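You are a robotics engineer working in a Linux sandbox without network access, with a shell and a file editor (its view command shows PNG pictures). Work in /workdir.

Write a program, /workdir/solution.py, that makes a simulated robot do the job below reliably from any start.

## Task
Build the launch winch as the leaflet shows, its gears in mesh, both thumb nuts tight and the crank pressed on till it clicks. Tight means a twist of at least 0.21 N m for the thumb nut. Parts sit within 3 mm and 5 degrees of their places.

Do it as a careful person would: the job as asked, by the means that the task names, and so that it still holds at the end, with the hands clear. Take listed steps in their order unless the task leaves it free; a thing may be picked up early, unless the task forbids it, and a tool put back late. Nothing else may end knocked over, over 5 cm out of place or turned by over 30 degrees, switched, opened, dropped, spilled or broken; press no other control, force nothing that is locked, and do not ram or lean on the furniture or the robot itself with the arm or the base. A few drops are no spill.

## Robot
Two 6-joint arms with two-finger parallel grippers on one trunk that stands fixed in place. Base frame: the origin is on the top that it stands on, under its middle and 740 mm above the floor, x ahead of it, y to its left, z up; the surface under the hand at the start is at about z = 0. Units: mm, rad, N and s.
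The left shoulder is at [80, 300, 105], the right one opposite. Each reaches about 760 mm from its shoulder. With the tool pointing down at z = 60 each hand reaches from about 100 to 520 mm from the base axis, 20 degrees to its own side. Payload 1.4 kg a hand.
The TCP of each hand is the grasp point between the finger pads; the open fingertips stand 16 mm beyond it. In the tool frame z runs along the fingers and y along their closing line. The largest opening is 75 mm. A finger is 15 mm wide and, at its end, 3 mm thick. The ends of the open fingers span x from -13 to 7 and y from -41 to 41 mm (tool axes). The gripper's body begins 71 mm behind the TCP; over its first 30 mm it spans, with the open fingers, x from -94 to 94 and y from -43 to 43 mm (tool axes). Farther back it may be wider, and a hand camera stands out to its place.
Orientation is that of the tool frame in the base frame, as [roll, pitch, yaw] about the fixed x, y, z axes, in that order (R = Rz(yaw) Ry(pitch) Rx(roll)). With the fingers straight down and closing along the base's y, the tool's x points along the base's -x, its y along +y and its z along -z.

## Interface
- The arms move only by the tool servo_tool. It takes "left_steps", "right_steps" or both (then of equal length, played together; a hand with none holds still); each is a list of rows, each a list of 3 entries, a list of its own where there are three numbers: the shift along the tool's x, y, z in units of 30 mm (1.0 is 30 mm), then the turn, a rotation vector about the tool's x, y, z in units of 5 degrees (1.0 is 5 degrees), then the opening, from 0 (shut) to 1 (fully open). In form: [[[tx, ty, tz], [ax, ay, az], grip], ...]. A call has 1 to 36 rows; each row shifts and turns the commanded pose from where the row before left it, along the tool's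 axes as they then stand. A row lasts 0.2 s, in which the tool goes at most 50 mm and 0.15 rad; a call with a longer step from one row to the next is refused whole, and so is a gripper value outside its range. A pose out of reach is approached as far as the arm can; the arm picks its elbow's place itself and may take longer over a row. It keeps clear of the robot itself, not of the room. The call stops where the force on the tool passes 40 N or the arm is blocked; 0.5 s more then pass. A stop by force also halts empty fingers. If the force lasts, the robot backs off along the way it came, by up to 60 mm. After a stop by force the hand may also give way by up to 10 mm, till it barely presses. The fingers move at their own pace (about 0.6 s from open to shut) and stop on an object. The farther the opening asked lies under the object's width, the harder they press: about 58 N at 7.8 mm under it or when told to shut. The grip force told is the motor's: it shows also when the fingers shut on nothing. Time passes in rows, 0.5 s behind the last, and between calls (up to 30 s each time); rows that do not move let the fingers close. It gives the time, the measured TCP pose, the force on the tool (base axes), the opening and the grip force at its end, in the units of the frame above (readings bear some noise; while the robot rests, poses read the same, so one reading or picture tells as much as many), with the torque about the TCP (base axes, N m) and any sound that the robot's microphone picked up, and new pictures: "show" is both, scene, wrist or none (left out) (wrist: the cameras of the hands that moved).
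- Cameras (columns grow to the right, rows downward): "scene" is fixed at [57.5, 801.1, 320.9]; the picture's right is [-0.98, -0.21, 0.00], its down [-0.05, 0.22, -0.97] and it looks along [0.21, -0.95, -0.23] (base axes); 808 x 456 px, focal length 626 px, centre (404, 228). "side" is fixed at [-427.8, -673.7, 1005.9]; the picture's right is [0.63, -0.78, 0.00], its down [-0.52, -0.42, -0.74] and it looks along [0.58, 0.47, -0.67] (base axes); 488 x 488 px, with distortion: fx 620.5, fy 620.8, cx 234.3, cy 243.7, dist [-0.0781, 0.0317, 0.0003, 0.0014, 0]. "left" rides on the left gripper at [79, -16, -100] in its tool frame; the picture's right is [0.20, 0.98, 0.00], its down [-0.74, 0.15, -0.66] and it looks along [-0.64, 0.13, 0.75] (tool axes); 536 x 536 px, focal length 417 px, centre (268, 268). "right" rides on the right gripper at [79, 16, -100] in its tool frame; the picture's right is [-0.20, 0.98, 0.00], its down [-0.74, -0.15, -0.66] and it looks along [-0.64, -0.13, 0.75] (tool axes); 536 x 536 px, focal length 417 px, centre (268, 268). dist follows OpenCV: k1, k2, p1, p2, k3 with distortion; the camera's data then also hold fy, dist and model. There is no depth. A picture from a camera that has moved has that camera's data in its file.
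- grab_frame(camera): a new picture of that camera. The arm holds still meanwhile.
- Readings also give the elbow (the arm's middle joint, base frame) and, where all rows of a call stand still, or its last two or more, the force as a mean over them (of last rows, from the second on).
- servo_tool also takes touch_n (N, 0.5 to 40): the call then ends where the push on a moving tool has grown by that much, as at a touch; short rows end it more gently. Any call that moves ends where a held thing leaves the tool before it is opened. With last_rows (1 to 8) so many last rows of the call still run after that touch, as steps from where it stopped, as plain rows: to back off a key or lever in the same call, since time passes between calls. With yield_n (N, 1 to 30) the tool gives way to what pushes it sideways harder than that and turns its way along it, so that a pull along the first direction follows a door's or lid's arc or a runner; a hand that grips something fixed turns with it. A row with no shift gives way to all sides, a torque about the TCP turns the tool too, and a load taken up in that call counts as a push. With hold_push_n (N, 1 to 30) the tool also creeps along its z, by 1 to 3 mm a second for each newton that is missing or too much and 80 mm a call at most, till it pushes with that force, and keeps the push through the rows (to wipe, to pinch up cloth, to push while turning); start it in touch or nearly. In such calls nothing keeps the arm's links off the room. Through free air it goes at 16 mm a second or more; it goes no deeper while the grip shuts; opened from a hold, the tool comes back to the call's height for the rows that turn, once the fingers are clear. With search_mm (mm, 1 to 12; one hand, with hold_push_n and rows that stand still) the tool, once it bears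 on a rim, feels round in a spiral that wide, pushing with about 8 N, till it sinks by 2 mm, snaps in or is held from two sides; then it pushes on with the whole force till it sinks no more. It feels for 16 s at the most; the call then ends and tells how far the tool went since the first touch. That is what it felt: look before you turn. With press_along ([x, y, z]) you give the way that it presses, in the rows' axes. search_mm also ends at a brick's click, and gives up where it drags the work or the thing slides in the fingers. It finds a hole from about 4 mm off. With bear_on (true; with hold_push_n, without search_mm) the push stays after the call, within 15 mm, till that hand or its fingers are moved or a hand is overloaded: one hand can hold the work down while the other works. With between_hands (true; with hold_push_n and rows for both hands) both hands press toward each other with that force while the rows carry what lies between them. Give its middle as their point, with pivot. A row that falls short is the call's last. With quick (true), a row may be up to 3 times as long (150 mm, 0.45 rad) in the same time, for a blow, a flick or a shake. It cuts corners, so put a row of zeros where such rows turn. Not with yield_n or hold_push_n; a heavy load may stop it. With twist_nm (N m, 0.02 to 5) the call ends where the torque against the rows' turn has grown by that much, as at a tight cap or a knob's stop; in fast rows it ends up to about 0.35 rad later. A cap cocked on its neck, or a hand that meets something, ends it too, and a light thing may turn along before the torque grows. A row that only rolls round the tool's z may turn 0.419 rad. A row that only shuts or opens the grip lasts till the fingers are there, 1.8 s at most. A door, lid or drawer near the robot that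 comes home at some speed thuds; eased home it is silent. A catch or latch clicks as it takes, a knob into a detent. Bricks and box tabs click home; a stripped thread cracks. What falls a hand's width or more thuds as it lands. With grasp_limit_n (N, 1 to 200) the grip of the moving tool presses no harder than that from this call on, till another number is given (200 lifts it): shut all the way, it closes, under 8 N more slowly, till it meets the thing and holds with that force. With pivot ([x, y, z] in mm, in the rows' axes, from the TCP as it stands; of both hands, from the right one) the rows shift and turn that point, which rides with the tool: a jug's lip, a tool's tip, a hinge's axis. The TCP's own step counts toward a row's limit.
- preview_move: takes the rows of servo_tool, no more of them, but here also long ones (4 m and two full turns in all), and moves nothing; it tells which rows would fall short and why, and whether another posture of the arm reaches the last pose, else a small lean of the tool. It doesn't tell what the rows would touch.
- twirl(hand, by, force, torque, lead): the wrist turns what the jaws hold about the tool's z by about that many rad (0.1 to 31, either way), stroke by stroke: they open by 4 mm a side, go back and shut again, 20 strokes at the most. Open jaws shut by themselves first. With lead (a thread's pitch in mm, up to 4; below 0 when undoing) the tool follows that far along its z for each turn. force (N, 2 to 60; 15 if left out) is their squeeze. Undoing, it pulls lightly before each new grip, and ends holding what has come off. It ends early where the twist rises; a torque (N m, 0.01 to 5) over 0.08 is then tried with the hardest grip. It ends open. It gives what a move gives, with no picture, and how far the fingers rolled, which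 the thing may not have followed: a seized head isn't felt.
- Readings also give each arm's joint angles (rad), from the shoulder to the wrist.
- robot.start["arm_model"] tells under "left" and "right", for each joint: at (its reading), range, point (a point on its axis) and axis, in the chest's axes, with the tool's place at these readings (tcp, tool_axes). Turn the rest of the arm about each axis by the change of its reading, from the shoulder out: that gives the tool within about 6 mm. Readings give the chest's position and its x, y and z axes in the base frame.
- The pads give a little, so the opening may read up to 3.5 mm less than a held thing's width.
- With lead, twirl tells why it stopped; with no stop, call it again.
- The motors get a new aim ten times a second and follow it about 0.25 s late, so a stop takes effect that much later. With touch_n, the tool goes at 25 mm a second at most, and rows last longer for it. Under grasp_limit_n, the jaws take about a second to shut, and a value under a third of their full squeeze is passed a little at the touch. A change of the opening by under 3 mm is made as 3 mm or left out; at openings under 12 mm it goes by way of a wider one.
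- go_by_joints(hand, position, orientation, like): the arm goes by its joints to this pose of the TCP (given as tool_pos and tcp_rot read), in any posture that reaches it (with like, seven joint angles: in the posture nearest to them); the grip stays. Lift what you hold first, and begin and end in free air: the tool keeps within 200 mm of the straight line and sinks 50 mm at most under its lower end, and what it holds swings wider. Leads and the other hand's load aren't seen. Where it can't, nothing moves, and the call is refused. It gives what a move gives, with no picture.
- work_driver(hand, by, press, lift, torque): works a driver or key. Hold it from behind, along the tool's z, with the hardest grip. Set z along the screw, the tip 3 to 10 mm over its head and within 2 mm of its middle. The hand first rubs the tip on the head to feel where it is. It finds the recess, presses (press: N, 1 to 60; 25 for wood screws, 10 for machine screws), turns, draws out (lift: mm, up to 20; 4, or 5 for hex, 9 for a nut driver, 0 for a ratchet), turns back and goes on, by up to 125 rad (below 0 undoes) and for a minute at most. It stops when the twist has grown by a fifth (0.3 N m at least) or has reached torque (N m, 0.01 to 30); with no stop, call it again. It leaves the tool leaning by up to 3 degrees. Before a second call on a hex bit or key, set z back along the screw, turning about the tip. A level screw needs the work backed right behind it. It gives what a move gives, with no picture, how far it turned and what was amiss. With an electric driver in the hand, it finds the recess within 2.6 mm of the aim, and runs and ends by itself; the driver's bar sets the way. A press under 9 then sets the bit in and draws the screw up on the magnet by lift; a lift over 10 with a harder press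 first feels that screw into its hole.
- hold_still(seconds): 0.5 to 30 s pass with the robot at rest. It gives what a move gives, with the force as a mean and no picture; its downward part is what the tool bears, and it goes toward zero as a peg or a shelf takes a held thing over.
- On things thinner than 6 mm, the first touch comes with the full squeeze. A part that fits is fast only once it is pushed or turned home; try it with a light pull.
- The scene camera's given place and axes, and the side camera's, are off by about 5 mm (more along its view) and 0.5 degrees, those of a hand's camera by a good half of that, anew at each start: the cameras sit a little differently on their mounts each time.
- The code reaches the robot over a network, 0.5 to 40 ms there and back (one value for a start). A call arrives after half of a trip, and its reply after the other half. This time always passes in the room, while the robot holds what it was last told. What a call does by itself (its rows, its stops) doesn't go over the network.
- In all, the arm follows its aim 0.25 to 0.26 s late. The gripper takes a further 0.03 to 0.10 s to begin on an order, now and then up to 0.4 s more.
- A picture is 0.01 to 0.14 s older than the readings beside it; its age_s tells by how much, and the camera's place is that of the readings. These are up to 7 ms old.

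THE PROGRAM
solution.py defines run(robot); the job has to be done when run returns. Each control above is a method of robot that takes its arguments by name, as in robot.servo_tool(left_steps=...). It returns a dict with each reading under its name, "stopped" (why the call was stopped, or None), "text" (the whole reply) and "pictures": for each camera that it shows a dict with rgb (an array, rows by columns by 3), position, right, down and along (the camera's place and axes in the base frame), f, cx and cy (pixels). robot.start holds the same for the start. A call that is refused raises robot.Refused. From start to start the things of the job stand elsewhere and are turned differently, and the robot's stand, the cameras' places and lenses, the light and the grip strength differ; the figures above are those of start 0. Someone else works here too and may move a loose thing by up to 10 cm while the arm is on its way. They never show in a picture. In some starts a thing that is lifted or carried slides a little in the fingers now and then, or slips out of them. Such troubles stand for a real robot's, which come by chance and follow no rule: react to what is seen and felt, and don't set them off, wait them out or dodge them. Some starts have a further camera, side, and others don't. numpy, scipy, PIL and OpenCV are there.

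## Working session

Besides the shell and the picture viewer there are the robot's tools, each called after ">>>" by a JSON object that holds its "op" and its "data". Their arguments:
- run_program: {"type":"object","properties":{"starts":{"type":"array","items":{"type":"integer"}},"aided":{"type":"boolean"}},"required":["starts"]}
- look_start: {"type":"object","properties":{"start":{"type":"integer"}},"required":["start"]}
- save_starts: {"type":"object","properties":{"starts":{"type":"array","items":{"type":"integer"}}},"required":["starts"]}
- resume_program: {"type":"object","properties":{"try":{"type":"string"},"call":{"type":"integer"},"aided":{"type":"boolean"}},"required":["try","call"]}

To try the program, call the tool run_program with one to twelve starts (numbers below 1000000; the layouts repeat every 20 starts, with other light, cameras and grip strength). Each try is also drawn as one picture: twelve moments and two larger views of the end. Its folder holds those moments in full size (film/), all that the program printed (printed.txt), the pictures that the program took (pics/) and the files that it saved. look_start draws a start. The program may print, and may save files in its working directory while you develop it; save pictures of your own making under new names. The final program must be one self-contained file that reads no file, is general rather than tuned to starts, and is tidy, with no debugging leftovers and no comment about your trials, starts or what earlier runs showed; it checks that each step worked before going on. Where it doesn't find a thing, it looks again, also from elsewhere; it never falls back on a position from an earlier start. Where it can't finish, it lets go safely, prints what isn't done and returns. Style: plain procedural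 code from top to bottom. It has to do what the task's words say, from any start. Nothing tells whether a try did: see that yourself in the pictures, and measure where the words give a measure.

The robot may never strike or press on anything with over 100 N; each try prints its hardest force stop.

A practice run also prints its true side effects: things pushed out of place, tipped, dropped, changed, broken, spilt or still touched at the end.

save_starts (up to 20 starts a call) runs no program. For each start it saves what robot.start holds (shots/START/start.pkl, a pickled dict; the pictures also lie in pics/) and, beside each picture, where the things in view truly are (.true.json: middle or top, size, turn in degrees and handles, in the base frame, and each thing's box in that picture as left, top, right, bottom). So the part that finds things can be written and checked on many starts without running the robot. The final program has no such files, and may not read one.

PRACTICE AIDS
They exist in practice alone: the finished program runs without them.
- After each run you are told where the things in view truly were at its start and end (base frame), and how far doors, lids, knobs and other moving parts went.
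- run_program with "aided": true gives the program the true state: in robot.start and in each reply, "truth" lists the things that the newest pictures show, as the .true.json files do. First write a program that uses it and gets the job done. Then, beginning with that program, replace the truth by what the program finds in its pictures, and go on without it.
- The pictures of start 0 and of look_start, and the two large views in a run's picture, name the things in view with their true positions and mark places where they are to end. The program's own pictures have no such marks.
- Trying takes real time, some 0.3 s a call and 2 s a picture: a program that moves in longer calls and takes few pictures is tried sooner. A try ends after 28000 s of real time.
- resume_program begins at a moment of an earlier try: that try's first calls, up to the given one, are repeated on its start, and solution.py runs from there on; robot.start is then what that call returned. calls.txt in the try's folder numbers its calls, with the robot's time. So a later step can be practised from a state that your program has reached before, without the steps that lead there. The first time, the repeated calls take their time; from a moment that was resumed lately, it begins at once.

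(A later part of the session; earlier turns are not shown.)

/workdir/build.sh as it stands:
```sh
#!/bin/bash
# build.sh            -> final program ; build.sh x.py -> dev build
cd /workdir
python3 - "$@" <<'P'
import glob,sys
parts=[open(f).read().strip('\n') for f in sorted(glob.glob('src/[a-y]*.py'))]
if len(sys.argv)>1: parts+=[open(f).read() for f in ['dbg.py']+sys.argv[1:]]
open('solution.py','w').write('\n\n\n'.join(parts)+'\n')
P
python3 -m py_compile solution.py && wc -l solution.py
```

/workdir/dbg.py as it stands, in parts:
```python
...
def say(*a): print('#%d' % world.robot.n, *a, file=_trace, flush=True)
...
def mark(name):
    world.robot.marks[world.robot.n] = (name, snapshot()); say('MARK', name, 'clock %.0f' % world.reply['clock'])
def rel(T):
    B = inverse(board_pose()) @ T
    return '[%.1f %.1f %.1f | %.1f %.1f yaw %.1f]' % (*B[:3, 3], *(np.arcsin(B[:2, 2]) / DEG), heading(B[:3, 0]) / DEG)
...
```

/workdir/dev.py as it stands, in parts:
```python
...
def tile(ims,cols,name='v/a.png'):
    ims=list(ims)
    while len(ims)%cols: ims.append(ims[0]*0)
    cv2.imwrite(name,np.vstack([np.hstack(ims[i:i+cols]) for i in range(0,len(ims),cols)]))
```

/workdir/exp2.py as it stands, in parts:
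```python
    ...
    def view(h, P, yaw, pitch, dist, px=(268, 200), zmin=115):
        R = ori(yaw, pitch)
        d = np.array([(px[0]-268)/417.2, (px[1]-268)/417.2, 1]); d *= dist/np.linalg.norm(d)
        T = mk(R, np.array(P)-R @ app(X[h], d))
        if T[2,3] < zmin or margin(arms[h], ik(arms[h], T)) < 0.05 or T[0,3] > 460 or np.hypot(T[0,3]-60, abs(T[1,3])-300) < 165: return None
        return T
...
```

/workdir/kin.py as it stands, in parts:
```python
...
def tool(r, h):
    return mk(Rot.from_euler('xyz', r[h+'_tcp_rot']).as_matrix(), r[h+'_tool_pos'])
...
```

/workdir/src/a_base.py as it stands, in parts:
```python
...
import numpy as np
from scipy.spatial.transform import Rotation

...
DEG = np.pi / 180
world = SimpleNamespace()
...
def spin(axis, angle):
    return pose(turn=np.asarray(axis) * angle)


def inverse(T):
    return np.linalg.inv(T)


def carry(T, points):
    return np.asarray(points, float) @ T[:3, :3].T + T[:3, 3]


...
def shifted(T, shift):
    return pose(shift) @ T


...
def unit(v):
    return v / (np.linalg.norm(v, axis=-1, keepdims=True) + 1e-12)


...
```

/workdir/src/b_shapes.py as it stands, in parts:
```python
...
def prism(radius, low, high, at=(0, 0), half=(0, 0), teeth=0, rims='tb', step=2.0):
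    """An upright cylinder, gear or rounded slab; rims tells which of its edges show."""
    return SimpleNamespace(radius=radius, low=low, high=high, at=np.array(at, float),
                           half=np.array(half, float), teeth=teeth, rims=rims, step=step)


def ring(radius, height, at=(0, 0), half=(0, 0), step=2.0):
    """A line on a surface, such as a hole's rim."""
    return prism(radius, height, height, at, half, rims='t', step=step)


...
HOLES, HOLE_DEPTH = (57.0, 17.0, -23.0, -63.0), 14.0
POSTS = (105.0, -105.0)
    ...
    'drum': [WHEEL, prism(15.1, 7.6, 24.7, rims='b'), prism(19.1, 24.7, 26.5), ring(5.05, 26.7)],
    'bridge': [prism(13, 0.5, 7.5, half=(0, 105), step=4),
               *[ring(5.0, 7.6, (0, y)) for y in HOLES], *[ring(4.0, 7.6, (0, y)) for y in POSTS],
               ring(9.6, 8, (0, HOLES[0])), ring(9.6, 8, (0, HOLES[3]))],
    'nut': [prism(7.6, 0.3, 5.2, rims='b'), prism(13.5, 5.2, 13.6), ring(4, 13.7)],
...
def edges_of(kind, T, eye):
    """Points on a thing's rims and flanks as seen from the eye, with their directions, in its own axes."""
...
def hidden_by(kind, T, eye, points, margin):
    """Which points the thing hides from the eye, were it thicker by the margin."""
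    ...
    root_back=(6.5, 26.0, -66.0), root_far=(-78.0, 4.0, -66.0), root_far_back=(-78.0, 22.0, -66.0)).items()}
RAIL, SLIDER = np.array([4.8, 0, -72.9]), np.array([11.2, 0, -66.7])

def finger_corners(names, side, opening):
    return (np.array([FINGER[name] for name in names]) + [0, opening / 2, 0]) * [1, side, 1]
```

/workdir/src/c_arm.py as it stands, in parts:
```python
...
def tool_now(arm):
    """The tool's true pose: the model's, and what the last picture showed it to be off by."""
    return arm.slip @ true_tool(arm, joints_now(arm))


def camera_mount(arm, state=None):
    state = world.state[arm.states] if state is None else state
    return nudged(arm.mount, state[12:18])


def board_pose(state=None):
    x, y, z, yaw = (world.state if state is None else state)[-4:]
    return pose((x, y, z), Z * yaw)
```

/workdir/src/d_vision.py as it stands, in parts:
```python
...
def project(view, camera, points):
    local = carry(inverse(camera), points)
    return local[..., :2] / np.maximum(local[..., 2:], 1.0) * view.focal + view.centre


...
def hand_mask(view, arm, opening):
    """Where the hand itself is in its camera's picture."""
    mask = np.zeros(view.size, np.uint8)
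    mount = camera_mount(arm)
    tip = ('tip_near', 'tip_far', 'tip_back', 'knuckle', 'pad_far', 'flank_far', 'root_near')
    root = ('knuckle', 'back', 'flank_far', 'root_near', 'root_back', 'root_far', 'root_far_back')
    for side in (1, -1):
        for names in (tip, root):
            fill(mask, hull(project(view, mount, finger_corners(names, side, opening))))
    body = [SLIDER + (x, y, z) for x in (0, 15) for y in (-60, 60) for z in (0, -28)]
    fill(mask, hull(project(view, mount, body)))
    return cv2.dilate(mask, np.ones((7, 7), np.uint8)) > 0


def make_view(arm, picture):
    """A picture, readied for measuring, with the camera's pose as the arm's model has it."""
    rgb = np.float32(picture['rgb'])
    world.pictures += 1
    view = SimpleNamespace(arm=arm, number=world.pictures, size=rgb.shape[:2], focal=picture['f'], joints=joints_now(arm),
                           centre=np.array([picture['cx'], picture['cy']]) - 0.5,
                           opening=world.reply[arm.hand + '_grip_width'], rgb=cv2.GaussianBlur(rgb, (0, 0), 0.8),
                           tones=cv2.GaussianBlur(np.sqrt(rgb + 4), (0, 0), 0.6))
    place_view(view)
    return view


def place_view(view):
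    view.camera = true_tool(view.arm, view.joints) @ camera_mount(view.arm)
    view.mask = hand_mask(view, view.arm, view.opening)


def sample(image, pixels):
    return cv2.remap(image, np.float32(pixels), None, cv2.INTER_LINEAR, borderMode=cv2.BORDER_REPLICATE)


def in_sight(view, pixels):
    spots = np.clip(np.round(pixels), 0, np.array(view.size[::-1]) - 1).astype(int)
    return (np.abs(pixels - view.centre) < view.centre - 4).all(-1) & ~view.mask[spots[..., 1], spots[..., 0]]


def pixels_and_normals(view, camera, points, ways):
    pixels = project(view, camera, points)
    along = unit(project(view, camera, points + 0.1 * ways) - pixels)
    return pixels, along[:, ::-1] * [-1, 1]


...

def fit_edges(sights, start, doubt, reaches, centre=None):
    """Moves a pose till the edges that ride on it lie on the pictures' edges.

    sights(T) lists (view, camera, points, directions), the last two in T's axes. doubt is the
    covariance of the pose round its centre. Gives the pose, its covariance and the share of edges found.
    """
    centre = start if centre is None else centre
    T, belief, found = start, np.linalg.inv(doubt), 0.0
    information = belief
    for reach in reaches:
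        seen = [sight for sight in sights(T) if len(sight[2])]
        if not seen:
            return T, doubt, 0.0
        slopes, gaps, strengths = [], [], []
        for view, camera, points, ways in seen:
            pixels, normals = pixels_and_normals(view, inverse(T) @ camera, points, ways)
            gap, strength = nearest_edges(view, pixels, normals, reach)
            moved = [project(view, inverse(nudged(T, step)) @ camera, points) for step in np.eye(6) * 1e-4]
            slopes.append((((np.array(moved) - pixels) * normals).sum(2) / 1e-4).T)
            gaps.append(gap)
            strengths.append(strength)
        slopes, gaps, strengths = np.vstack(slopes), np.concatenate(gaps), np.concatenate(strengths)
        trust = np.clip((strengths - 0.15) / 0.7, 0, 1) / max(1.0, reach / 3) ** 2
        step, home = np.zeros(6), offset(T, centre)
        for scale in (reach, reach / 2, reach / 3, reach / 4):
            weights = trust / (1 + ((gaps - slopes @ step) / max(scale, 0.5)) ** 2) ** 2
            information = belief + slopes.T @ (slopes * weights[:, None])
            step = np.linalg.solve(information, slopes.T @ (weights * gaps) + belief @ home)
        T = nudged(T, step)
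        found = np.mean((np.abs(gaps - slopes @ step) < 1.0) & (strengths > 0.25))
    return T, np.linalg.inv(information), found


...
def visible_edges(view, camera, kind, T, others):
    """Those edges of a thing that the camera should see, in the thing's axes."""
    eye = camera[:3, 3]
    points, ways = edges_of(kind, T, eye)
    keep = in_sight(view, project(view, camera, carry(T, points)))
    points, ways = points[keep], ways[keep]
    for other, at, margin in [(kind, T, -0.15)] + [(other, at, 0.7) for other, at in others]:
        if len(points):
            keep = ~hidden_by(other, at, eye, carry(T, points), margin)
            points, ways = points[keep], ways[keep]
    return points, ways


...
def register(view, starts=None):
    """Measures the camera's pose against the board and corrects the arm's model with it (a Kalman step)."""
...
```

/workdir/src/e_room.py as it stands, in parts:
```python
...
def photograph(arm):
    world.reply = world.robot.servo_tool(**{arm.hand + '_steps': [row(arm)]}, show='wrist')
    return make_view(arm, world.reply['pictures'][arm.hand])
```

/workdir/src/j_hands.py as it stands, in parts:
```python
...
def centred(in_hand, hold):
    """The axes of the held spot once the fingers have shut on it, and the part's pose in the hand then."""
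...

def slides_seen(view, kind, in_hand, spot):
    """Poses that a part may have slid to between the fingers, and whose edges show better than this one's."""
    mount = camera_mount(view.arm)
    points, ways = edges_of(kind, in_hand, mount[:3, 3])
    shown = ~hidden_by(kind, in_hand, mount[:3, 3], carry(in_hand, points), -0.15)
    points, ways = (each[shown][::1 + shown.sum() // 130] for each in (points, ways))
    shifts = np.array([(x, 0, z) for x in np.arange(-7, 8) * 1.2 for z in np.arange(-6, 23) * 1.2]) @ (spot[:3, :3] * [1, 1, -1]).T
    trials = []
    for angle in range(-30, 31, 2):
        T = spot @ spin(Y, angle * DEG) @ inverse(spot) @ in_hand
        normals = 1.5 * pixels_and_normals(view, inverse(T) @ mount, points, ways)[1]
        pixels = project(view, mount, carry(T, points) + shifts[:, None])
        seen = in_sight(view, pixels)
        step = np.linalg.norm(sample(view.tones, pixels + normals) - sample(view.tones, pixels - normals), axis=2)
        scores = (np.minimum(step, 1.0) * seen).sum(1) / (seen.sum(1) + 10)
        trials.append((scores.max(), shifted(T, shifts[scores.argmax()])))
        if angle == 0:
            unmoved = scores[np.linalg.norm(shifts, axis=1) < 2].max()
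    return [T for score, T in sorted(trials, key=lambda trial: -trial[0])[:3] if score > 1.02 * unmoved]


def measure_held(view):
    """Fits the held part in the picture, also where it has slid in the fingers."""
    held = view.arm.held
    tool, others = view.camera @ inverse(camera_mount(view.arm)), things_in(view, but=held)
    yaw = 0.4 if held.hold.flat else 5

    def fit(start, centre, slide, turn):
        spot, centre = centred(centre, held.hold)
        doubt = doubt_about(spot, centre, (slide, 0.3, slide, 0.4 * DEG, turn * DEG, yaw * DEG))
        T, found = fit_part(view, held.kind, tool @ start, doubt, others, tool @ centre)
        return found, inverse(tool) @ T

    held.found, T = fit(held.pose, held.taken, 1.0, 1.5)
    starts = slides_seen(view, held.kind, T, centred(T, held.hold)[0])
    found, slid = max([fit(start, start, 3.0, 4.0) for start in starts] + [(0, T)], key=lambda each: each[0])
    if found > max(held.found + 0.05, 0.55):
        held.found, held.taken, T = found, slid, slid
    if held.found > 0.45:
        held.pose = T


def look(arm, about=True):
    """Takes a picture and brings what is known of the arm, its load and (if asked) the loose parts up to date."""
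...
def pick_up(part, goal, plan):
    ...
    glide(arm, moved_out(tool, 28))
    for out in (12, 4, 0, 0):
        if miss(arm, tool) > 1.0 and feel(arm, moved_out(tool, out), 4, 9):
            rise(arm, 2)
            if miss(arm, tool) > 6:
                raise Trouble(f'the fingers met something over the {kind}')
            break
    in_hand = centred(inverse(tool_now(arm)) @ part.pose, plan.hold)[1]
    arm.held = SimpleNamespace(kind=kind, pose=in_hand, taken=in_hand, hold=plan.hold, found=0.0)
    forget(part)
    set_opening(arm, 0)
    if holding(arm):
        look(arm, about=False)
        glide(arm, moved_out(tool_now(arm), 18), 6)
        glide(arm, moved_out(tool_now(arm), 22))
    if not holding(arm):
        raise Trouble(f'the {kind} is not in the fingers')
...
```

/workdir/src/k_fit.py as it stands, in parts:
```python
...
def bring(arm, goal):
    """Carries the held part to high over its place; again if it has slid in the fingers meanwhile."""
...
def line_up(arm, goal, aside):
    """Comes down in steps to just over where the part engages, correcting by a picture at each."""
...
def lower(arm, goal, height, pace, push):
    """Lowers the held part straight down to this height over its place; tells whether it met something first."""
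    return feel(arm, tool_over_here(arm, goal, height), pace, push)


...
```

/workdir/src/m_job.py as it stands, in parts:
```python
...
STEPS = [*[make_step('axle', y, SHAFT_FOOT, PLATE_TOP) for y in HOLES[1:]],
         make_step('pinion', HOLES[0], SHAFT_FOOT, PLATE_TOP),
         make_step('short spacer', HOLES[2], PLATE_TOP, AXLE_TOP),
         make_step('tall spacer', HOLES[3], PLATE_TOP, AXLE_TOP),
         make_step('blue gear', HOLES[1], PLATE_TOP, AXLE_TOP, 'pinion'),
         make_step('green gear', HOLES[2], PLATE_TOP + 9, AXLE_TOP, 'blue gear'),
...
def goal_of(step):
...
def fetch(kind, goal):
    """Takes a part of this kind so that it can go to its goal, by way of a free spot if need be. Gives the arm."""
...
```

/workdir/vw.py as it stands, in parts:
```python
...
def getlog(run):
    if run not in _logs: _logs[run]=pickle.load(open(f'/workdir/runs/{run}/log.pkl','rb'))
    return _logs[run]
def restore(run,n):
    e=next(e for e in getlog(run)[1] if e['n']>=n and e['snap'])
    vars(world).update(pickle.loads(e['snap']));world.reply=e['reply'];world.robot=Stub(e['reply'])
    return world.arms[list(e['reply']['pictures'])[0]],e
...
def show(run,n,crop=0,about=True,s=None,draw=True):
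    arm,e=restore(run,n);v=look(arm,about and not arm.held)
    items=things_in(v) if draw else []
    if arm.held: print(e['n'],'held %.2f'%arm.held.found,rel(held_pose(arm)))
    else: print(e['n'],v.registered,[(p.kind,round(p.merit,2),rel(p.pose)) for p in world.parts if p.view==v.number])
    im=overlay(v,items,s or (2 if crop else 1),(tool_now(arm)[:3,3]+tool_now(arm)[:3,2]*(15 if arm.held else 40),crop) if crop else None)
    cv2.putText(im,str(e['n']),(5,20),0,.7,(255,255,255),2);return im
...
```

```bash
cd /workdir; export OMP_NUM_THREADS=1; python3 - <<'P'
from vw import *
r='009_start1'
tile([show(r,n,330,s=3,draw=d) for d in (True,False) for n in (154,158,164,195)],4)
P
```

```text
154 held 0.97 [-79.9 -107.1 8.8 | -0.0 0.4 yaw -0.7]
158 held 0.72 [-2.4 -25.0 109.5 | 0.1 3.2 yaw -166.3]
164 held 0.62 [0.6 -23.0 87.6 | -0.2 -0.3 yaw -165.8]
195 held 0.82 [0.4 -17.8 83.8 | -0.0 -2.1 yaw -164.6]
154 held 0.97 [-79.9 -107.1 8.8 | -0.0 0.4 yaw -0.7]
158 held 0.72 [-2.4 -25.0 109.5 | 0.1 3.2 yaw -166.3]
164 held 0.62 [0.6 -23.0 87.6 | -0.2 -0.3 yaw -165.8]
195 held 0.82 [0.4 -17.8 83.8 | -0.0 -2.1 yaw -164.6]
```

View /workdir/v/a.png

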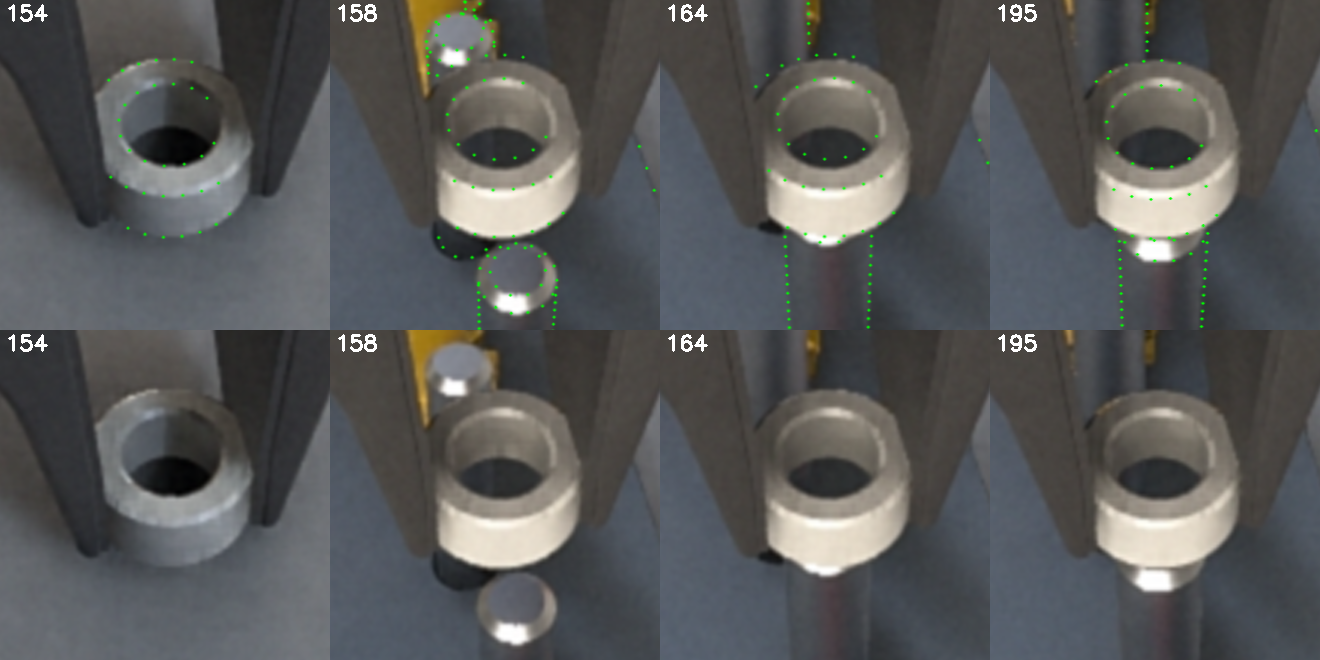

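```bash
cd /workdir; export OMP_NUM_THREADS=1; cat > t14.py <<'P'
from vw import *
NAME={'axle':'steel axle','pinion':'pinion shaft','blue gear':'double gear','green gear':'double gear','drum':'drum gear','bridge':'bridge plate','nut':'thumb nut','crank':'winch crank'}
def truth_of(e,kind,near):
    c=[t for t in e['reply'].get('truth',[]) if t['name']==NAME.get(kind,kind)]
    return min(c,key=lambda t:np.linalg.norm(np.array(t['centre'])-near)) if c else None
if __name__=='__main__':
  for run in sys.argv[1:]:
    log=[e for e in getlog(run)[1] if e['snap']];last=None
    for e,nx in zip(log,log[1:]):
        arm,_=restore(run,e['n'])
        if not arm.held: last=None;continue
        h=arm.held;T=tool_now(arm);t=truth_of(e,h.kind,T[:3,3])
        if not t:continue
        fr=[t for t in e['reply']['truth'] if t['name']=='winch frame']
        if fr: F=np.array(fr[0]['centre'])*[1,1,0]
        v=photograph(arm);ok=register(v);Tt=inverse(board_pose())@v.camera@inverse(camera_mount(arm))
        c=carry(inverse(Tt),np.array(t['centre'])-F)
        if last is None or np.linalg.norm(c-last)>1.6: print(run,e['n'],h.kind,'reg' if ok else '','in hand',np.round(c,1),'tilt',t['tilt'],'' if last is None else 'CHANGE %s'%np.round(c-last,1), 'down',np.round(-Tt[2,:3],2));last=c
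P
python3 t14.py 008_start6 009_start1 | cut -c1-150
```

```text
008_start6 48 axle reg in hand [ 2.8  0.4 21.2] tilt 0  down [ 0.14 -0.    0.99]
008_start6 52 axle reg in hand [ 7.   0.1 38.2] tilt 1 CHANGE [ 4.2 -0.3 17. ] down [ 0.13 -0.    0.99]
008_start6 56 axle reg in hand [18.3 -0.2 28.6] tilt 25 CHANGE [11.4 -0.3 -9.6] down [0.24 0.01 0.97]
008_start6 59 axle  in hand [12.1 -1.1 27. ] tilt 24 CHANGE [-6.3 -0.9 -1.7] down [0.23 0.   0.97]
008_start6 63 axle  in hand [-9.9 -0.4 23.3] tilt 11 CHANGE [-21.9   0.8  -3.7] down [ 0.08 -0.    1.  ]
008_start6 66 axle reg in hand [-10.2  -0.7  15.6] tilt 8 CHANGE [-0.4 -0.3 -7.7] down [-0.18  0.    0.98]
008_start6 80 axle reg in hand [ 1.6 -0.1 21.4] tilt 0  down [ 0.13 -0.    0.99]
008_start6 88 axle reg in hand [ 2.6 -0.6 19.9] tilt 1 CHANGE [ 1.  -0.5 -1.5] down [ 0.14 -0.    0.99]
009_start1 44 axle reg in hand [ 3.2 -0.5 18.3] tilt 0  down [ 0.13 -0.    0.99]
009_start1 69 axle reg in hand [ 3.8  0.1 21.7] tilt 0  down [ 0.14 -0.    0.99]
009_start1 95 axle reg in hand [ 4.9  0.1 23.1] tilt 0  down [ 0.14 -0.    0.99]
009_start1 121 pinion reg in hand [ 0.4 -0.6 17.4] tilt 0  down [ 0.13 -0.01  0.99]
009_start1 125 pinion reg in hand [ 1.3  0.  13.2] tilt 1 CHANGE [ 0.9  0.6 -4.2] down [0.14 0.03 0.99]
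009_start1 154 short spacer reg in hand [ 1.2 -0.7 10.6] tilt 0  down [-0. -0.  1.]
009_start1 217 tall spacer reg in hand [ 1.6 -0.2  8.7] tilt 0  down [ 0.14 -0.    0.99]
009_start1 225 tall spacer reg in hand [ 0.9 -0.8  7.3] tilt 0 CHANGE [-0.7 -0.6 -1.5] down [0.15 0.   0.99]
009_start1 248 blue gear reg in hand [ 1.6 -0.6 11. ] tilt 0  down [0.14 0.   0.99]
009_start1 274 green gear reg in hand [ 4.1 -2.2 15.1] tilt 1  down [ 0.29 -0.01  0.96]
009_start1 289 green gear reg in hand [ 3.8 -0.8 16.1] tilt 0  down [0.28 0.   0.96]
009_start1 327 drum  in hand [ 3.4 -1.6 14.6] tilt 0  down [ 0.27 -0.    0.96]
009_start1 331 drum reg in hand [ 2.7 -0.7 16.7] tilt 1 CHANGE [-0.7  0.9  2.1] down [ 0.26 -0.01  0.97]
009_start1 353 bridge reg in hand [-0.9 -0.7  5. ] tilt 0  down [ 0.13 -0.    0.99]
009_start1 357 bridge reg in hand [-0.8 -0.5  7.2] tilt 1 CHANGE [0.1 0.2 2.1] down [ 0.14 -0.01  0.99]
```

```bash
cd /workdir; export OMP_NUM_THREADS=1; cat > ed.py <<'P'
def sub(f,a,b,n=1):
    f='/workdir/'+(f if '.' in f else [g for g in __import__('glob').glob('src/%s_*.py'%f)][0])
    s=open(f).read(); assert a in s,(f,a); open(f,'w').write(s.replace(a,b,n))
def redef(f,name,new):
    "replace a top-level function"
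    import re,glob
    f='/workdir/'+(f if '.' in f else glob.glob('src/%s_*.py'%f)[0]);s=open(f).read()
    m=re.search(r'^def %s\(.*?(?=\n\n\n|\n*\Z)'%name,s,re.S|re.M);assert m,(f,name)
    s=s[:m.start()]+new.strip('\n')+s[m.end():] if new else s[:m.start()]+s[m.end():].lstrip('\n')
    open(f,'w').write(s.rstrip('\n')+'\n')
P
python3 - <<'P'
from ed import *
sub('b',"""    'bridge': [prism(13, 0.5, 7.5, half=(0, 105), step=4),
               *[ring(5.0, 7.6, (0, y)) for y in HOLES], *[ring(4.0, 7.6, (0, y)) for y in POSTS],
               ring(9.6, 8, (0, HOLES[0])), ring(9.6, 8, (0, HOLES[3]))],""","""    'bridge': [prism(13.1, 0.5, 6.5, half=(0, 105), rims='b', step=4), ring(13.1, 7.6, half=(0, 105), step=4),
               *[ring(5.2, 6.5, (0, y), step=3) for y in HOLES], *[ring(4.1, 6.5, (0, y), step=3) for y in POSTS],
               *[ring(radius, 8.1, (0, y), step=3) for radius in (7.8, 11.0) for y in HOLES[::3]]],""")
sub('b',"RAIL, SLIDER =","""FINGER_PIECES = (('tip_near', 'tip_far', 'tip_back', 'knuckle', 'pad_far', 'flank_far', 'root_near'),
                 ('knuckle', 'back', 'flank_far', 'root_near', 'root_back', 'root_far', 'root_far_back'))
RAIL, SLIDER =""")
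sub('d',"""    tip = ('tip_near', 'tip_far', 'tip_back', 'knuckle', 'pad_far', 'flank_far', 'root_near')
    root = ('knuckle', 'back', 'flank_far', 'root_near', 'root_back', 'root_far', 'root_far_back')
    for side in (1, -1):
        for names in (tip, root):
""","""    for side in (1, -1):
        for names in FINGER_PIECES:
""")
sub('d',"def make_view(",'''def finger_depths(arm, opening):
    """For each pixel of the hand's camera, how far off the fingers are."""
    lens, back = arm.lens, inverse(camera_mount(arm))
    rays = np.dstack([(np.dstack(np.indices(lens.size)[::-1]) - lens.centre) / lens.focal, np.ones(lens.size)])
    depths = np.full(lens.size, 1000.0)
    for side in (1, -1):
        for names in FINGER_PIECES:
            planes = ConvexHull(carry(back, finger_corners(names, side, opening))).equations
            rates = rays @ planes[:, :3].T + 1e-12
            enter, leave = np.where(rates < 0, -planes[:, 3] / rates, 0).max(2), np.where(rates > 0, -planes[:, 3] / rates, 1000).min(2)
            depths = np.where(enter < leave, np.minimum(enter, depths), depths)
    return cv2.erode(depths, np.ones((5, 5)))


def make_view(''')
sub('a',"from scipy.spatial.transform","from scipy.spatial import ConvexHull\nfrom scipy.spatial.transform")
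sub('d',"    view.mask = hand_mask(view, view.arm, view.opening)\n","    view.mask = hand_mask(view, view.arm, view.opening)\n")
sub('d',"def pixels_and_normals(",'''def before_hand(view, camera, points):
    """Which points are in the picture and not hidden by the hand; a held part may lie in front of the fingers."""
    pixels = project(view, camera, points)
    if not view.arm.held:
        return in_sight(view, pixels)
    spots = np.clip(np.round(pixels), 0, np.array(view.size[::-1]) - 1).astype(int)
    fingers = view.arm.held.fingers[spots[..., 1], spots[..., 0]]
    return in_sight(view, pixels) | (carry(inverse(camera), points)[..., 2] < np.where(fingers < 1000, fingers - 1, 150))


def pixels_and_normals(''')
sub('d',"keep = in_sight(view, project(view, camera, carry(T, points)))","keep = before_hand(view, camera, carry(T, points))")
sub('d',"        slopes, gaps, strengths = [], [], []\n","        slopes, gaps, strengths, sides = [], [], [], []\n")
sub('d',"            strengths.append(strength)\n","            strengths.append(strength)\n            sides.append(normals)\n")
sub('d',"        found = np.mean((np.abs(gaps - slopes @ step) < 1.0) & (strengths > 0.25))\n","        found = np.average((np.abs(gaps - slopes @ step) < 1.0) & (strengths > 0.25), weights=rarity(np.vstack(sides)))\n")
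sub('d',"def fit_edges(",'''def rarity(normals):
    """Weights that let the few edges across a long thing count as much as the many along it."""
    return ((normals @ np.linalg.inv(normals.T @ normals + 3 * np.eye(2))) * normals).sum(1)


def fit_edges(''')
sub('j',"hold=plan.hold, found=0.0)","hold=plan.hold, found=0.0,\n                               fingers=finger_depths(arm, plan.hold.width))")
P
cat > t15.py <<'P'
# bench for measure_held: builds cases from logs, perturbs the believed pose
from vw import *
def cases(runs):
    for run in runs:
        ref=None
        for e in [e for e in getlog(run)[1] if e['snap']]:
            arm,_=restore(run,e['n'])
            if not arm.held: ref=None;continue
            first=ref is None
            if first:
                arm.held.fingers=F=finger_depths(arm,arm.held.hold.width)
                v=photograph(arm);register(v);arm.held.first=True
                S=globals()['slides_seen'];globals()['slides_seen']=lambda *a:[];import dev;dev.slides_seen=globals()['slides_seen']
                measure_held(photograph(arm));globals()['slides_seen']=dev.slides_seen=S
                ref=arm.held.pose;k=0
            k+=1
            yield run,e['n'],k,ref,F
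def trial(run,n,ref,F,d,a):
    arm,_=restore(run,n);h=arm.held;h.fingers=F
    spot=centred(ref,h.hold)[0]
    h.pose=h.taken=shifted(spot@spin(Y,a*DEG)@inverse(spot)@ref,d*tool_now(arm)[2,:3])
    v=photograph(arm);t=time.time();measure_held(v)
    err=(tool_now(arm)@h.pose)[:3,3]-(tool_now(arm)@ref)[:3,3]
    return h.kind,h.found,np.linalg.norm(err[:2]),err[2],time.time()-t
if __name__=='__main__':
    P=eval(sys.argv[1]);ks=eval(sys.argv[2]);R={}
    for run,n,k,ref,F in cases(sys.argv[3:]):
        if k not in ks:continue
        for d,a in P:
            r=trial(run,n,ref,F,d,a);R.setdefault((r[0],d,a),[]).append((n,*r[1:]))
    for key,L in sorted(R.items()):
        A=np.array(L);bad=[(int(n),round(f,2),round(x,1),round(z,1)) for n,f,x,z,t in A.tolist() if x>1 or abs(z)>1.5]
        print(key,len(L),'found %.2f..%.2f'%(A[:,1].min(),np.median(A[:,1])),'xy %.2f z %.2f'%(np.median(A[:,2]),np.median(abs(A[:,3]))),'%.1fs'%A[:,4].mean(),bad[:4],len(bad))
P
python3 - <<'P'
from ed import *
redef('j','slides_seen','''
def slides_seen(view, kind, in_hand, spot, down):
    """The poses that a part has most likely slid or swung to between the fingers."""
    mount = camera_mount(view.arm)
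    points, ways = edges_of(kind, in_hand, mount[:3, 3])
    shown = ~hidden_by(kind, in_hand, mount[:3, 3], carry(in_hand, points), -0.15)
    points, ways = (each[shown][::1 + shown.sum() // 130] for each in (points, ways))
    down = unit(down * [1, 0, 1])
    shifts = np.array([way * (down + aside * np.cross(Y, down)) for way in np.arange(-6, 26, 0.8) for aside in np.arange(-3, 4) * 0.06])
    trials = []
    for angle in np.arange(-30, 31, 1.5):
        T = spot @ spin(Y, angle * DEG) @ inverse(spot) @ in_hand
        normals = pixels_and_normals(view, inverse(T) @ mount, points, ways)[1]
        moved = carry(T, points) + shifts[:, None]
        pixels, weights = project(view, mount, moved), before_hand(view, mount, moved) * rarity(normals)
        step = np.linalg.norm(sample(view.tones, pixels + 1.5 * normals) - sample(view.tones, pixels - 1.5 * normals), axis=2)
        scores = (np.minimum(step, 1.0) * weights).sum(1) / (weights.sum(1) + 0.2) - 0.001 * abs(angle)
        trials.append((scores.max(), shifted(T, shifts[scores.argmax()])))
    return [T for _, T in sorted(trials, key=lambda trial: -trial[0])[:3]]
''')
sub('j',"""    starts = slides_seen(view, held.kind, T, centred(T, held.hold)[0])
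    found, slid = max([fit(start, start, 3.0, 4.0) for start in starts] + [(0, T)], key=lambda each: each[0])
    if found > max(held.found + 0.05, 0.55):
        held.found, held.taken, T = found, slid, slid
""","""    if held.found < 0.7:
        starts = slides_seen(view, held.kind, held.pose, centred(held.pose, held.hold)[0], -tool[2, :3])
        found, slid = max([fit(start, start, 1.0, 2.0) for start in starts] + [(0, T)], key=lambda each: each[0])
        if found > max(held.found + 0.15, 0.55):
            held.found, held.taken, T = found, slid, slid
""")
P
python3 t15.py "[(0,0)]" "range(1,9)" 009_start0 009_start1 009_start12 & python3 t15.py "[(3,0),(12,0),(8,6)]" "(2,)" 009_start0 009_start1 009_start12 > /tmp/b.txt; wait; cat /tmp/b.txt
```

```text
('axle', 0, 0) 55 found 0.60..0.79 xy 0.39 z 0.18 0.2s [(102, 0.69, 1.0, -0.0), (104, 0.65, 1.1, -0.0), (106, 0.63, 1.1, -0.1), (48, 0.92, 1.2, 0.3)] 7
('blue gear', 0, 0) 14 found 0.89..0.92 xy 0.22 z 0.16 0.2s [] 0
('bridge', 0, 0) 13 found 0.66..0.70 xy 0.20 z 0.57 0.4s [(360, 0.74, 0.2, -2.0), (362, 0.7, 0.1, -2.2), (364, 0.71, 0.1, -2.2), (366, 0.71, 0.1, -2.1)] 6
('drum', 0, 0) 13 found 0.78..0.82 xy 0.27 z 0.26 0.1s [(331, 0.81, 1.3, 0.3), (333, 0.8, 1.2, 0.3), (335, 0.81, 1.3, 0.4), (337, 0.78, 1.2, 0.4)] 5
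('green gear', 0, 0) 15 found 0.88..0.90 xy 0.12 z 0.09 0.2s [] 0
('pinion', 0, 0) 14 found 0.76..0.85 xy 0.16 z 0.14 0.2s [] 0
('short spacer', 0, 0) 14 found 0.73..0.82 xy 0.30 z 0.24 0.0s [] 0
('tall spacer', 0, 0) 16 found 0.81..0.90 xy 0.30 z 0.23 0.1s [] 0
('axle', 3, 0) 8 found 0.59..0.83 xy 0.41 z 0.51 0.4s [(48, 0.92, 1.4, 0.6)] 1
('axle', 8, 6) 8 found 0.59..0.85 xy 0.81 z 0.97 0.4s [(98, 0.59, 1.0, 0.5), (48, 0.93, 1.7, 1.1)] 2
('axle', 12, 0) 8 found 0.60..0.85 xy 0.77 z 1.11 0.4s [(98, 0.6, 1.4, 1.1), (48, 0.93, 1.7, 1.1), (99, 0.92, 0.7, 1.7)] 3
('blue gear', 3, 0) 2 found 0.75..0.82 xy 0.65 z 0.87 0.5s [(252, 0.75, 1.1, 1.6)] 1
('blue gear', 8, 6) 2 found 0.90..0.92 xy 0.12 z 0.12 1.1s [] 0
('blue gear', 12, 0) 2 found 0.90..0.92 xy 0.29 z 0.35 0.9s [] 0
('bridge', 3, 0) 2 found 0.66..0.68 xy 0.20 z 1.28 0.7s [(360, 0.71, 0.1, -2.2)] 1
('bridge', 8, 6) 2 found 0.67..0.69 xy 0.32 z 1.42 0.6s [(360, 0.7, 0.1, -2.2)] 1
('bridge', 12, 0) 2 found 0.67..0.69 xy 0.36 z 1.40 0.6s [(360, 0.71, 0.1, -2.1)] 1
('drum', 3, 0) 2 found 0.78..0.80 xy 0.57 z 0.46 0.4s [] 0
('drum', 8, 6) 2 found 0.81..0.81 xy 0.70 z 0.37 0.9s [(331, 0.81, 1.1, 0.4)] 1
('drum', 12, 0) 2 found 0.79..0.80 xy 0.66 z 0.25 1.1s [(331, 0.79, 1.2, 0.4)] 1
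('green gear', 3, 0) 2 found 0.89..0.89 xy 0.10 z 0.07 0.9s [] 0
('green gear', 8, 6) 2 found 0.90..0.90 xy 0.16 z 0.13 1.5s [] 0
('green gear', 12, 0) 2 found 0.89..0.90 xy 0.31 z 0.32 1.2s [] 0
('pinion', 3, 0) 2 found 0.84..0.89 xy 0.26 z 0.43 0.5s [] 0
('pinion', 8, 6) 2 found 0.84..0.89 xy 0.27 z 0.40 0.6s [] 0
('pinion', 12, 0) 2 found 0.83..0.88 xy 0.21 z 0.34 0.6s [] 0
('short spacer', 3, 0) 2 found 0.81..0.84 xy 0.59 z 0.67 0.6s [] 0
('short spacer', 8, 6) 2 found 0.66..0.70 xy 1.68 z 1.47 0.6s [(158, 0.73, 1.7, 1.6), (186, 0.66, 1.7, 1.3)] 2
('short spacer', 12, 0) 2 found 0.68..0.70 xy 1.43 z 1.15 0.6s [(158, 0.73, 1.1, 0.9), (186, 0.68, 1.7, 1.4)] 2
('tall spacer', 3, 0) 2 found 0.88..0.91 xy 0.55 z 0.43 0.6s [] 0
('tall spacer', 8, 6) 2 found 0.72..0.79 xy 0.86 z 0.77 0.5s [(221, 0.72, 1.5, 0.9)] 1
('tall spacer', 12, 0) 2 found 0.90..0.92 xy 0.60 z 0.75 0.6s [(221, 0.93, 1.0, 1.0)] 1
```

```bash
cd /workdir; cat > x4.py <<'P'
RESUME=('009_start12',376)
def text(): say(world.reply['text'][:900].replace('\n',' | '))
def job():
    step=STEPS[10];goal=goal_of(step)
    arm=fetch('nut',goal);bring(arm,goal);line_up(arm,goal,(0,0));mark('lined')
    lower(arm,goal,-2,1.5,6);text();look(arm,False);mark('on')
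    for by in (3,12,12,31):
        world.reply=world.robot.twirl(hand=arm.hand,by=by,lead=1.25,torque=0.3);text()
        say(rel(tool_now(arm)));arm.held=None;arm.grip=world.reply[arm.hand+'_grip_width']/75
        look(arm,False);say([t for t in world.reply['truth'] if t['name']=='thumb nut']);mark('tw')
P
./build.sh x4.py
```

```text
2014 solution.py
```

>>> {"op": "resume_program", "data": {"try": "009_start12", "call": 376, "aided": true}}

```text
start 12: the program ran to its end; ended at 816 s after 30 calls; force stops 0; side effects: wi nut1 is still touched; picture: runs/010_start12/film.png
truly, at the start (base frame, mm): steel axle middle [225.0, 190.0, 44.0], turned -90.0 degrees; steel axle middle [225.0, 154.0, 44.0], turned -90.0 degrees; steel axle middle [225.0, 118.0, 44.0], turned -90.0 degrees; pinion shaft middle [128.0, 190.0, 42.0], turned 40.0 degrees; short spacer middle [229.0, -258.0, 14.0], turned 85.0 degrees; tall spacer middle [241.0, -220.0, 18.0], turned 161.0 degrees; double gear middle [456.0, -372.0, 32.0], turned -77.0 degrees; double gear middle [320.0, 214.0, 27.0], turned 56.0 degrees; drum gear middle [300.0, -240.0, 23.0], turned -80.0 degrees; bridge plate middle [408.0, -60.0, 23.0], turned -90.0 degrees; thumb nut middle [452.0, -5.0, 16.0], turned -180.0 degrees; thumb nut middle [292.0, -351.0, 16.0], turned 127.0 degrees; winch crank middle [370.0, 97.0, 19.0], turned -34.0 degrees; duster middle [281.0, 464.0, 18.0], its own corners [[375.0, 516.0, 5.0], [372.0, 429.0, 10.0], [190.0, 457.0, 1.0], [243.0, 550.0, 1.0]], 25% lying open; winch frame middle [285.0, -60.0, 51.0], turned -90.0 degrees; winch board middle [320.0, -60.0, 11.0], turned -90.0 degrees
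truly, at the end (base frame, mm): steel axle middle [285.0, -123.0, 48.0], turned -62.0 degrees; steel axle middle [285.0, -83.0, 48.0], turned -106.0 degrees; steel axle middle [285.0, -43.0, 48.0], turned -77.0 degrees; pinion shaft middle [285.0, -3.0, 55.0], turned 60.0 degrees; short spacer middle [285.0, -83.0, 32.0], turned -121.0 degrees; double gear middle [285.0, -43.0, 50.0], turned -90.0 degrees; double gear middle [285.0, -83.0, 54.0], turned -26.0 degrees; drum gear middle [285.0, -123.0, 59.0], turned 36.0 degrees; bridge plate middle [284.0, -60.0, 77.0], turned -90.0 degrees; thumb nut middle [285.0, 45.0, 88.0], turned -8.0 degrees; thumb nut middle [292.0, -351.0, 16.0], turned 127.0 degrees; winch crank middle [370.0, 97.0, 19.0], turned -34.0 degrees; winch frame middle [285.0, -60.0, 51.0], turned -90.0 degrees; winch board middle [320.0, -60.0, 11.0], turned -90.0 degrees; teal t-shirt middle [293.0, -561.0, 32.0], its own corners (two of the hem, then the upper outer ends) [[214.0, -565.0, 1.0], [286.0, -557.0, 1.0], [342.0, -659.0, 1.0], [238.0, -484.0, 1.0]], the middle of its top edge [377.0, -583.0, 5.0], 21% lying open; winch leaflet middle [601.0, -62.0, 133.0], turned -90.0 degrees
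real 403 calls 406 clock 816
```

```bash
cd /workdir; sed 's/slip \[[^]]*\]//; s/  */ /g' runs/010_start12/trace.txt | cut -c1-800 | grep -v "glide\|MARK"
```

```text
#376 plan nut [167.3 54.7 8.5 | 0.0 -0.0 yaw 0.2] left cost 5.5 lean 0 0.1s
#377 follow r [-78.3 -436.7 184.9 | 7.5 -9.3 yaw 128.7] miss 2.9 F[-1.2 0.5 -1.9] w32.9
#378 follow l [167.3 54.7 67.4 | -0.0 0.0 yaw 28.7] miss 2.4 F[-2.7 1.2 -1.4] w57.0
#379 look l pic 135 reg tool [165.3 53.2 69.6 | 0.0 -0.5 yaw 29.5] 5.2s
#379 plan nut [167.3 55.5 8.0 | -0.0 0.0 yaw 0.6] left cost 4.2 lean -0 0.1s
#381 feel 4 9 err [ 0.04 0.42 -1.52] 0.4deg F[ 1.4 -1.7 0.1] w40.9
#382 feel 4 9 err [ 0.41 -0.73 1.75] 0.3deg F[ 1.2 -2.2 0.5] w40.9
#383 feel 4 9 err [-0.21 0.32 -1.62] 0.4deg F[ 3.1 -3.1 0.7] w40.9
#384 feel 4 9 err [ 3.66 -2.72 3.97] 1.2deg F[ 0.5 -0.3 0. ] w40.9
#385 opening 0 F[ 0.1 -2.1 1.1] w25.2
#386 look l pic 136 NOREG held 0.74 [167.5 52.2 7.5 | -0.7 0.3 yaw 0.9] inhand [-0.36 -0.15 0.32 0.21 -0.36 0.22] 2.5s
#389 follow l [-2.3 104.5 139.1 | -0.0 0.0 yaw -167.0] miss 2.5 F[ 1.9 -1.4 0.2] w25.2
#390 look l pic 137 reg held 0.78 [1.1 107.6 115.7 | -0.2 -1.1 yaw 164.6] inhand [-0.45 -0.21 0.26 0.07 -0.1 -0.2 ] 2.3s
#391 feel 4 8 err [-0.39 0.42 0.45] 0.2deg [-0.4 105.5 107.0 | 0.1 -0.1 yaw 164.8] F[ 2.5 -0.8 0.7] w25.2
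#392 look l pic 138 reg held 0.71 [-0.4 104.9 106.9 | 0.1 -0.1 yaw 165.1] inhand [-0.36 -0.13 0.3 0.11 -0.2 0.17] 1.5s
#393 feel 4 8 err [-0.57 -0.58 -0.47] 0.1deg [-0.6 104.5 100.1 | 0.1 -0.1 yaw 165.1] F[ 1.3 -1.5 0.6] w25.2
#394 look l pic 139 reg held 0.74 [-0.1 104.7 100.1 | 0.0 -0.1 yaw 165.0] inhand [-0.37 -0.17 0.24 0.14 -0.26 0.05] 1.5s
#395 feel 4 8 err [-0.2 0.37 0.23] 0.2deg [-0.2 105.4 97.3 | 0.0 -0.2 yaw 165.1] F[ 1.5 -1.4 0.2] w25.2
#396 look l pic 140 reg held 0.75 [-0.3 104.9 97.2 | -0.0 -0.1 yaw 164.8] inhand [-0.4 -0.17 0.18 0.1 -0.18 -0.12] 1.7s
#397 feel 1.5 6 TOUCH(stopped in row 11 (left hand): the force on the tool changed) err [-0.33 -0.75 10.05] 0.6deg [-0.5 104.0 88.7 | -0.4 0.3 yaw 164.8] F[-1.6 2.3 -2.5] w24.8
#397 clock: 633.4 | left_tool_pos: [278.6, 40.3, 114.5] | left_tcp_rot: [-3.098, -0.012, -2.916] | left_contact_force: [-1.6, 2.3, -2.5] | left_wrist_torque: [0.06, 0.01, -0.01] | left_grip_width: 24.8 | left_grasp_force: 51.8 | left_joint angles: [0.747, 0.318, 0.0, 1.501, 1.295, 1.536, 0.974] | left_elbow: [135.0, 230.1, 356.1] | right_tool_pos: [209.3, -490.2, 186.9] | right_tcp_rot: [-3.126, 0.166, 2.229] | right_contact_force: [0.3, -0.7, 0.4] | right_wrist_torque: [-0.01, 0.01, -0.01] | right_grip_width: 32.9 | right_grasp_force: 0.0 | right_joint angles: [-0.895, -0.07, 0.0, 1.63, 1.417, 1.59, 0.017] | right_elbow: [61.1, -301.0, 368.0] | left joints allow a turn about the tool's z of: [3.142, -1.047] | chest position: [-0.0, -0.2, 105.0] | chest axes: [[1.0, 0.0, 0.0], [0.0, 1.0, 0
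#398 look l pic 141 NOREG held 0.73 [-0.1 104.5 88.4 | 1.2 0.7 yaw 165.1] inhand [-0.23 -0.13 -0.04 0.8 -1.51 0.02] 2.5s
#399 clock: 650.6 | left_tool_pos: [280.0, 40.3, 114.0] | left_tcp_rot: [-3.098, 0.023, 2.536] | left_contact_force: [-0.8, 1.6, -0.8] | left_mean force: [-1.11, 1.61, -1.26] | left_wrist_torque: [0.04, -0.03, 0.04] | left_grip_width: 40.2 | left_grasp_force: 0.0 | left_joint angles: [0.822, 0.401, 0.0, 1.381, 1.328, 1.532, 0.215] | left_elbow: [144.0, 210.1, 347.8] | right_tool_pos: [209.3, -490.1, 186.9] | right_tcp_rot: [-3.126, 0.166, 2.229] | right_contact_force: [0.4, -0.4, 0.3] | right_mean force: [0.11, -0.15, 0.11] | right_wrist_torque: [-0.02, -0.03, -0.03] | right_grip_width: 32.9 | right_grasp_force: 0.2 | right_joint angles: [-0.895, -0.072, 0.0, 1.63, 1.417, 1.59, 0.017] | right_elbow: [61.1, -301.0, 368.0] | chest position: [-0.0, -0.2, 105.0] | chest axes: [[1.0, 0.0, 0.0],
#399 [-1.4 103.3 111.9 | 0.0 -0.7 yaw 145.4]
#400 look l pic 142 reg tool [-0.5 103.9 112.0 | 0.1 -0.6 yaw 145.6] 1.7s
#400 [{'name': 'thumb nut', 'centre': [285.0, 45.0, 95.0], 'size': [28.0, 28.0, 14.0], 'yaw': -174.0, 'tilt': 0, 'foot_top_z': [88.0, 102.0]}, {'name': 'thumb nut', 'centre': [292.0, -351.0, 16.0], 'size': [28.0, 28.0, 14.0], 'yaw': 127.0, 'tilt': 0, 'foot_top_z': [9.0, 23.0]}]
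#401 clock: 704.0 | left_tool_pos: [287.1, 39.6, 108.7] | left_tcp_rot: [-3.098, -0.031, -2.953] | left_contact_force: [-1.5, 1.0, -0.1] | left_mean force: [-1.89, 1.34, -0.96] | left_wrist_torque: [-0.02, -0.01, 0.01] | left_grip_width: 42.7 | left_grasp_force: 0.0 | left_joint angles: [0.728, 0.363, 0.0, 1.466, 1.297, 1.52, 0.918] | left_elbow: [145.1, 224.0, 352.1] | right_tool_pos: [209.2, -490.1, 186.9] | right_tcp_rot: [-3.126, 0.166, 2.229] | right_contact_force: [1.2, -0.7, 0.0] | right_mean force: [-0.13, 0.02, 0.07] | right_wrist_torque: [-0.01, 0.0, 0.01] | right_grip_width: 32.9 | right_grasp_force: 0.2 | right_joint angles: [-0.895, -0.072, 0.0, 1.63, 1.417, 1.59, 0.017] | right_elbow: [61.1, -301.0, 368.0] | chest position: [-0.0, -0.2, 105.0] | chest axes: [[1.0, 0.0, 0.0], 
#401 [6.3 103.5 105.5 | -0.9 -0.5 yaw -168.8]
#402 look l pic 143 reg tool [5.2 103.0 105.6 | -1.0 -0.5 yaw -168.9] 1.6s
#402 [{'name': 'thumb nut', 'centre': [285.0, 45.0, 93.0], 'size': [28.0, 28.0, 14.0], 'yaw': -136.0, 'tilt': 0, 'foot_top_z': [86.0, 100.0]}, {'name': 'thumb nut', 'centre': [292.0, -351.0, 16.0], 'size': [28.0, 28.0, 14.0], 'yaw': 127.0, 'tilt': 0, 'foot_top_z': [9.0, 23.0]}]
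#403 clock: 748.5 | left_tool_pos: [284.4, 39.6, 101.3] | left_tcp_rot: [3.136, 0.06, 0.92] | left_contact_force: [0.7, -1.5, -0.1] | left_mean force: [1.01, -1.3, 0.43] | left_wrist_torque: [-0.01, 0.04, -0.02] | left_grip_width: 41.6 | left_grasp_force: 0.1 | left_joint angles: [0.956, 0.3, 0.0, 1.566, 1.255, 1.517, -1.265] | left_elbow: [116.1, 220.0, 357.0] | right_tool_pos: [209.2, -490.1, 186.9] | right_tcp_rot: [-3.126, 0.166, 2.229] | right_contact_force: [0.5, -0.1, 0.7] | right_mean force: [-0.1, 0.07, 0.05] | right_wrist_torque: [0.0, 0.01, 0.02] | right_grip_width: 32.9 | right_grasp_force: 0.1 | right_joint angles: [-0.895, -0.072, 0.0, 1.63, 1.417, 1.59, 0.017] | right_elbow: [61.1, -301.0, 368.0] | chest position: [-0.0, -0.2, 105.0] | chest axes: [[1.0, 0.0, 0.0], [0.0, 1.0
#403 [3.0 103.1 100.1 | -1.4 -0.9 yaw 53.0]
#404 look l pic 144 reg tool [2.1 103.6 99.6 | -1.6 -0.8 yaw 53.0] 1.5s
#404 [{'name': 'thumb nut', 'centre': [285.0, 45.0, 90.0], 'size': [28.0, 28.0, 14.0], 'yaw': -103.0, 'tilt': 0, 'foot_top_z': [83.0, 97.0]}, {'name': 'thumb nut', 'centre': [292.0, -351.0, 16.0], 'size': [28.0, 28.0, 14.0], 'yaw': 127.0, 'tilt': 0, 'foot_top_z': [9.0, 23.0]}]
#405 clock: 815.1 | left_tool_pos: [303.2, 39.9, 95.0] | left_tcp_rot: [-3.079, 0.054, -3.021] | left_contact_force: [0.2, -0.5, -0.2] | left_mean force: [0.53, -0.1, 0.03] | left_wrist_torque: [-0.02, 0.01, -0.03] | left_grip_width: 0.0 | left_grasp_force: 27.1 | left_joint angles: [0.726, 0.356, 0.0, 1.518, 1.185, 1.569, 0.846] | left_elbow: [144.1, 225.9, 353.1] | right_tool_pos: [209.2, -490.1, 186.9] | right_tcp_rot: [-3.126, 0.166, 2.229] | right_contact_force: [0.0, -0.3, -0.4] | right_mean force: [-0.05, -0.1, 0.04] | right_wrist_torque: [-0.04, 0.03, -0.03] | right_grip_width: 32.9 | right_grasp_force: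 0.1 | right_joint angles: [-0.895, -0.072, 0.0, 1.63, 1.417, 1.59, 0.017] | right_elbow: [61.1, -301.0, 368.0] | chest position: [-0.0, -0.2, 105.0] | chest axes: [[1.0, 0.0, 0.0], 
#405 [20.1 103.8 91.2 | 3.5 -0.8 yaw -172.9]
#406 look l pic 145 reg tool [21.4 103.7 91.8 | 3.7 -0.8 yaw -172.9] 3.3s
#406 [{'name': 'thumb nut', 'centre': [285.0, 45.0, 88.0], 'size': [28.0, 28.0, 14.0], 'yaw': -8.0, 'tilt': 0, 'foot_top_z': [81.0, 95.0]}, {'name': 'thumb nut', 'centre': [292.0, -351.0, 16.0], 'size': [28.0, 28.0, 14.0], 'yaw': 127.0, 'tilt': 0, 'foot_top_z': [9.0, 23.0]}]
```

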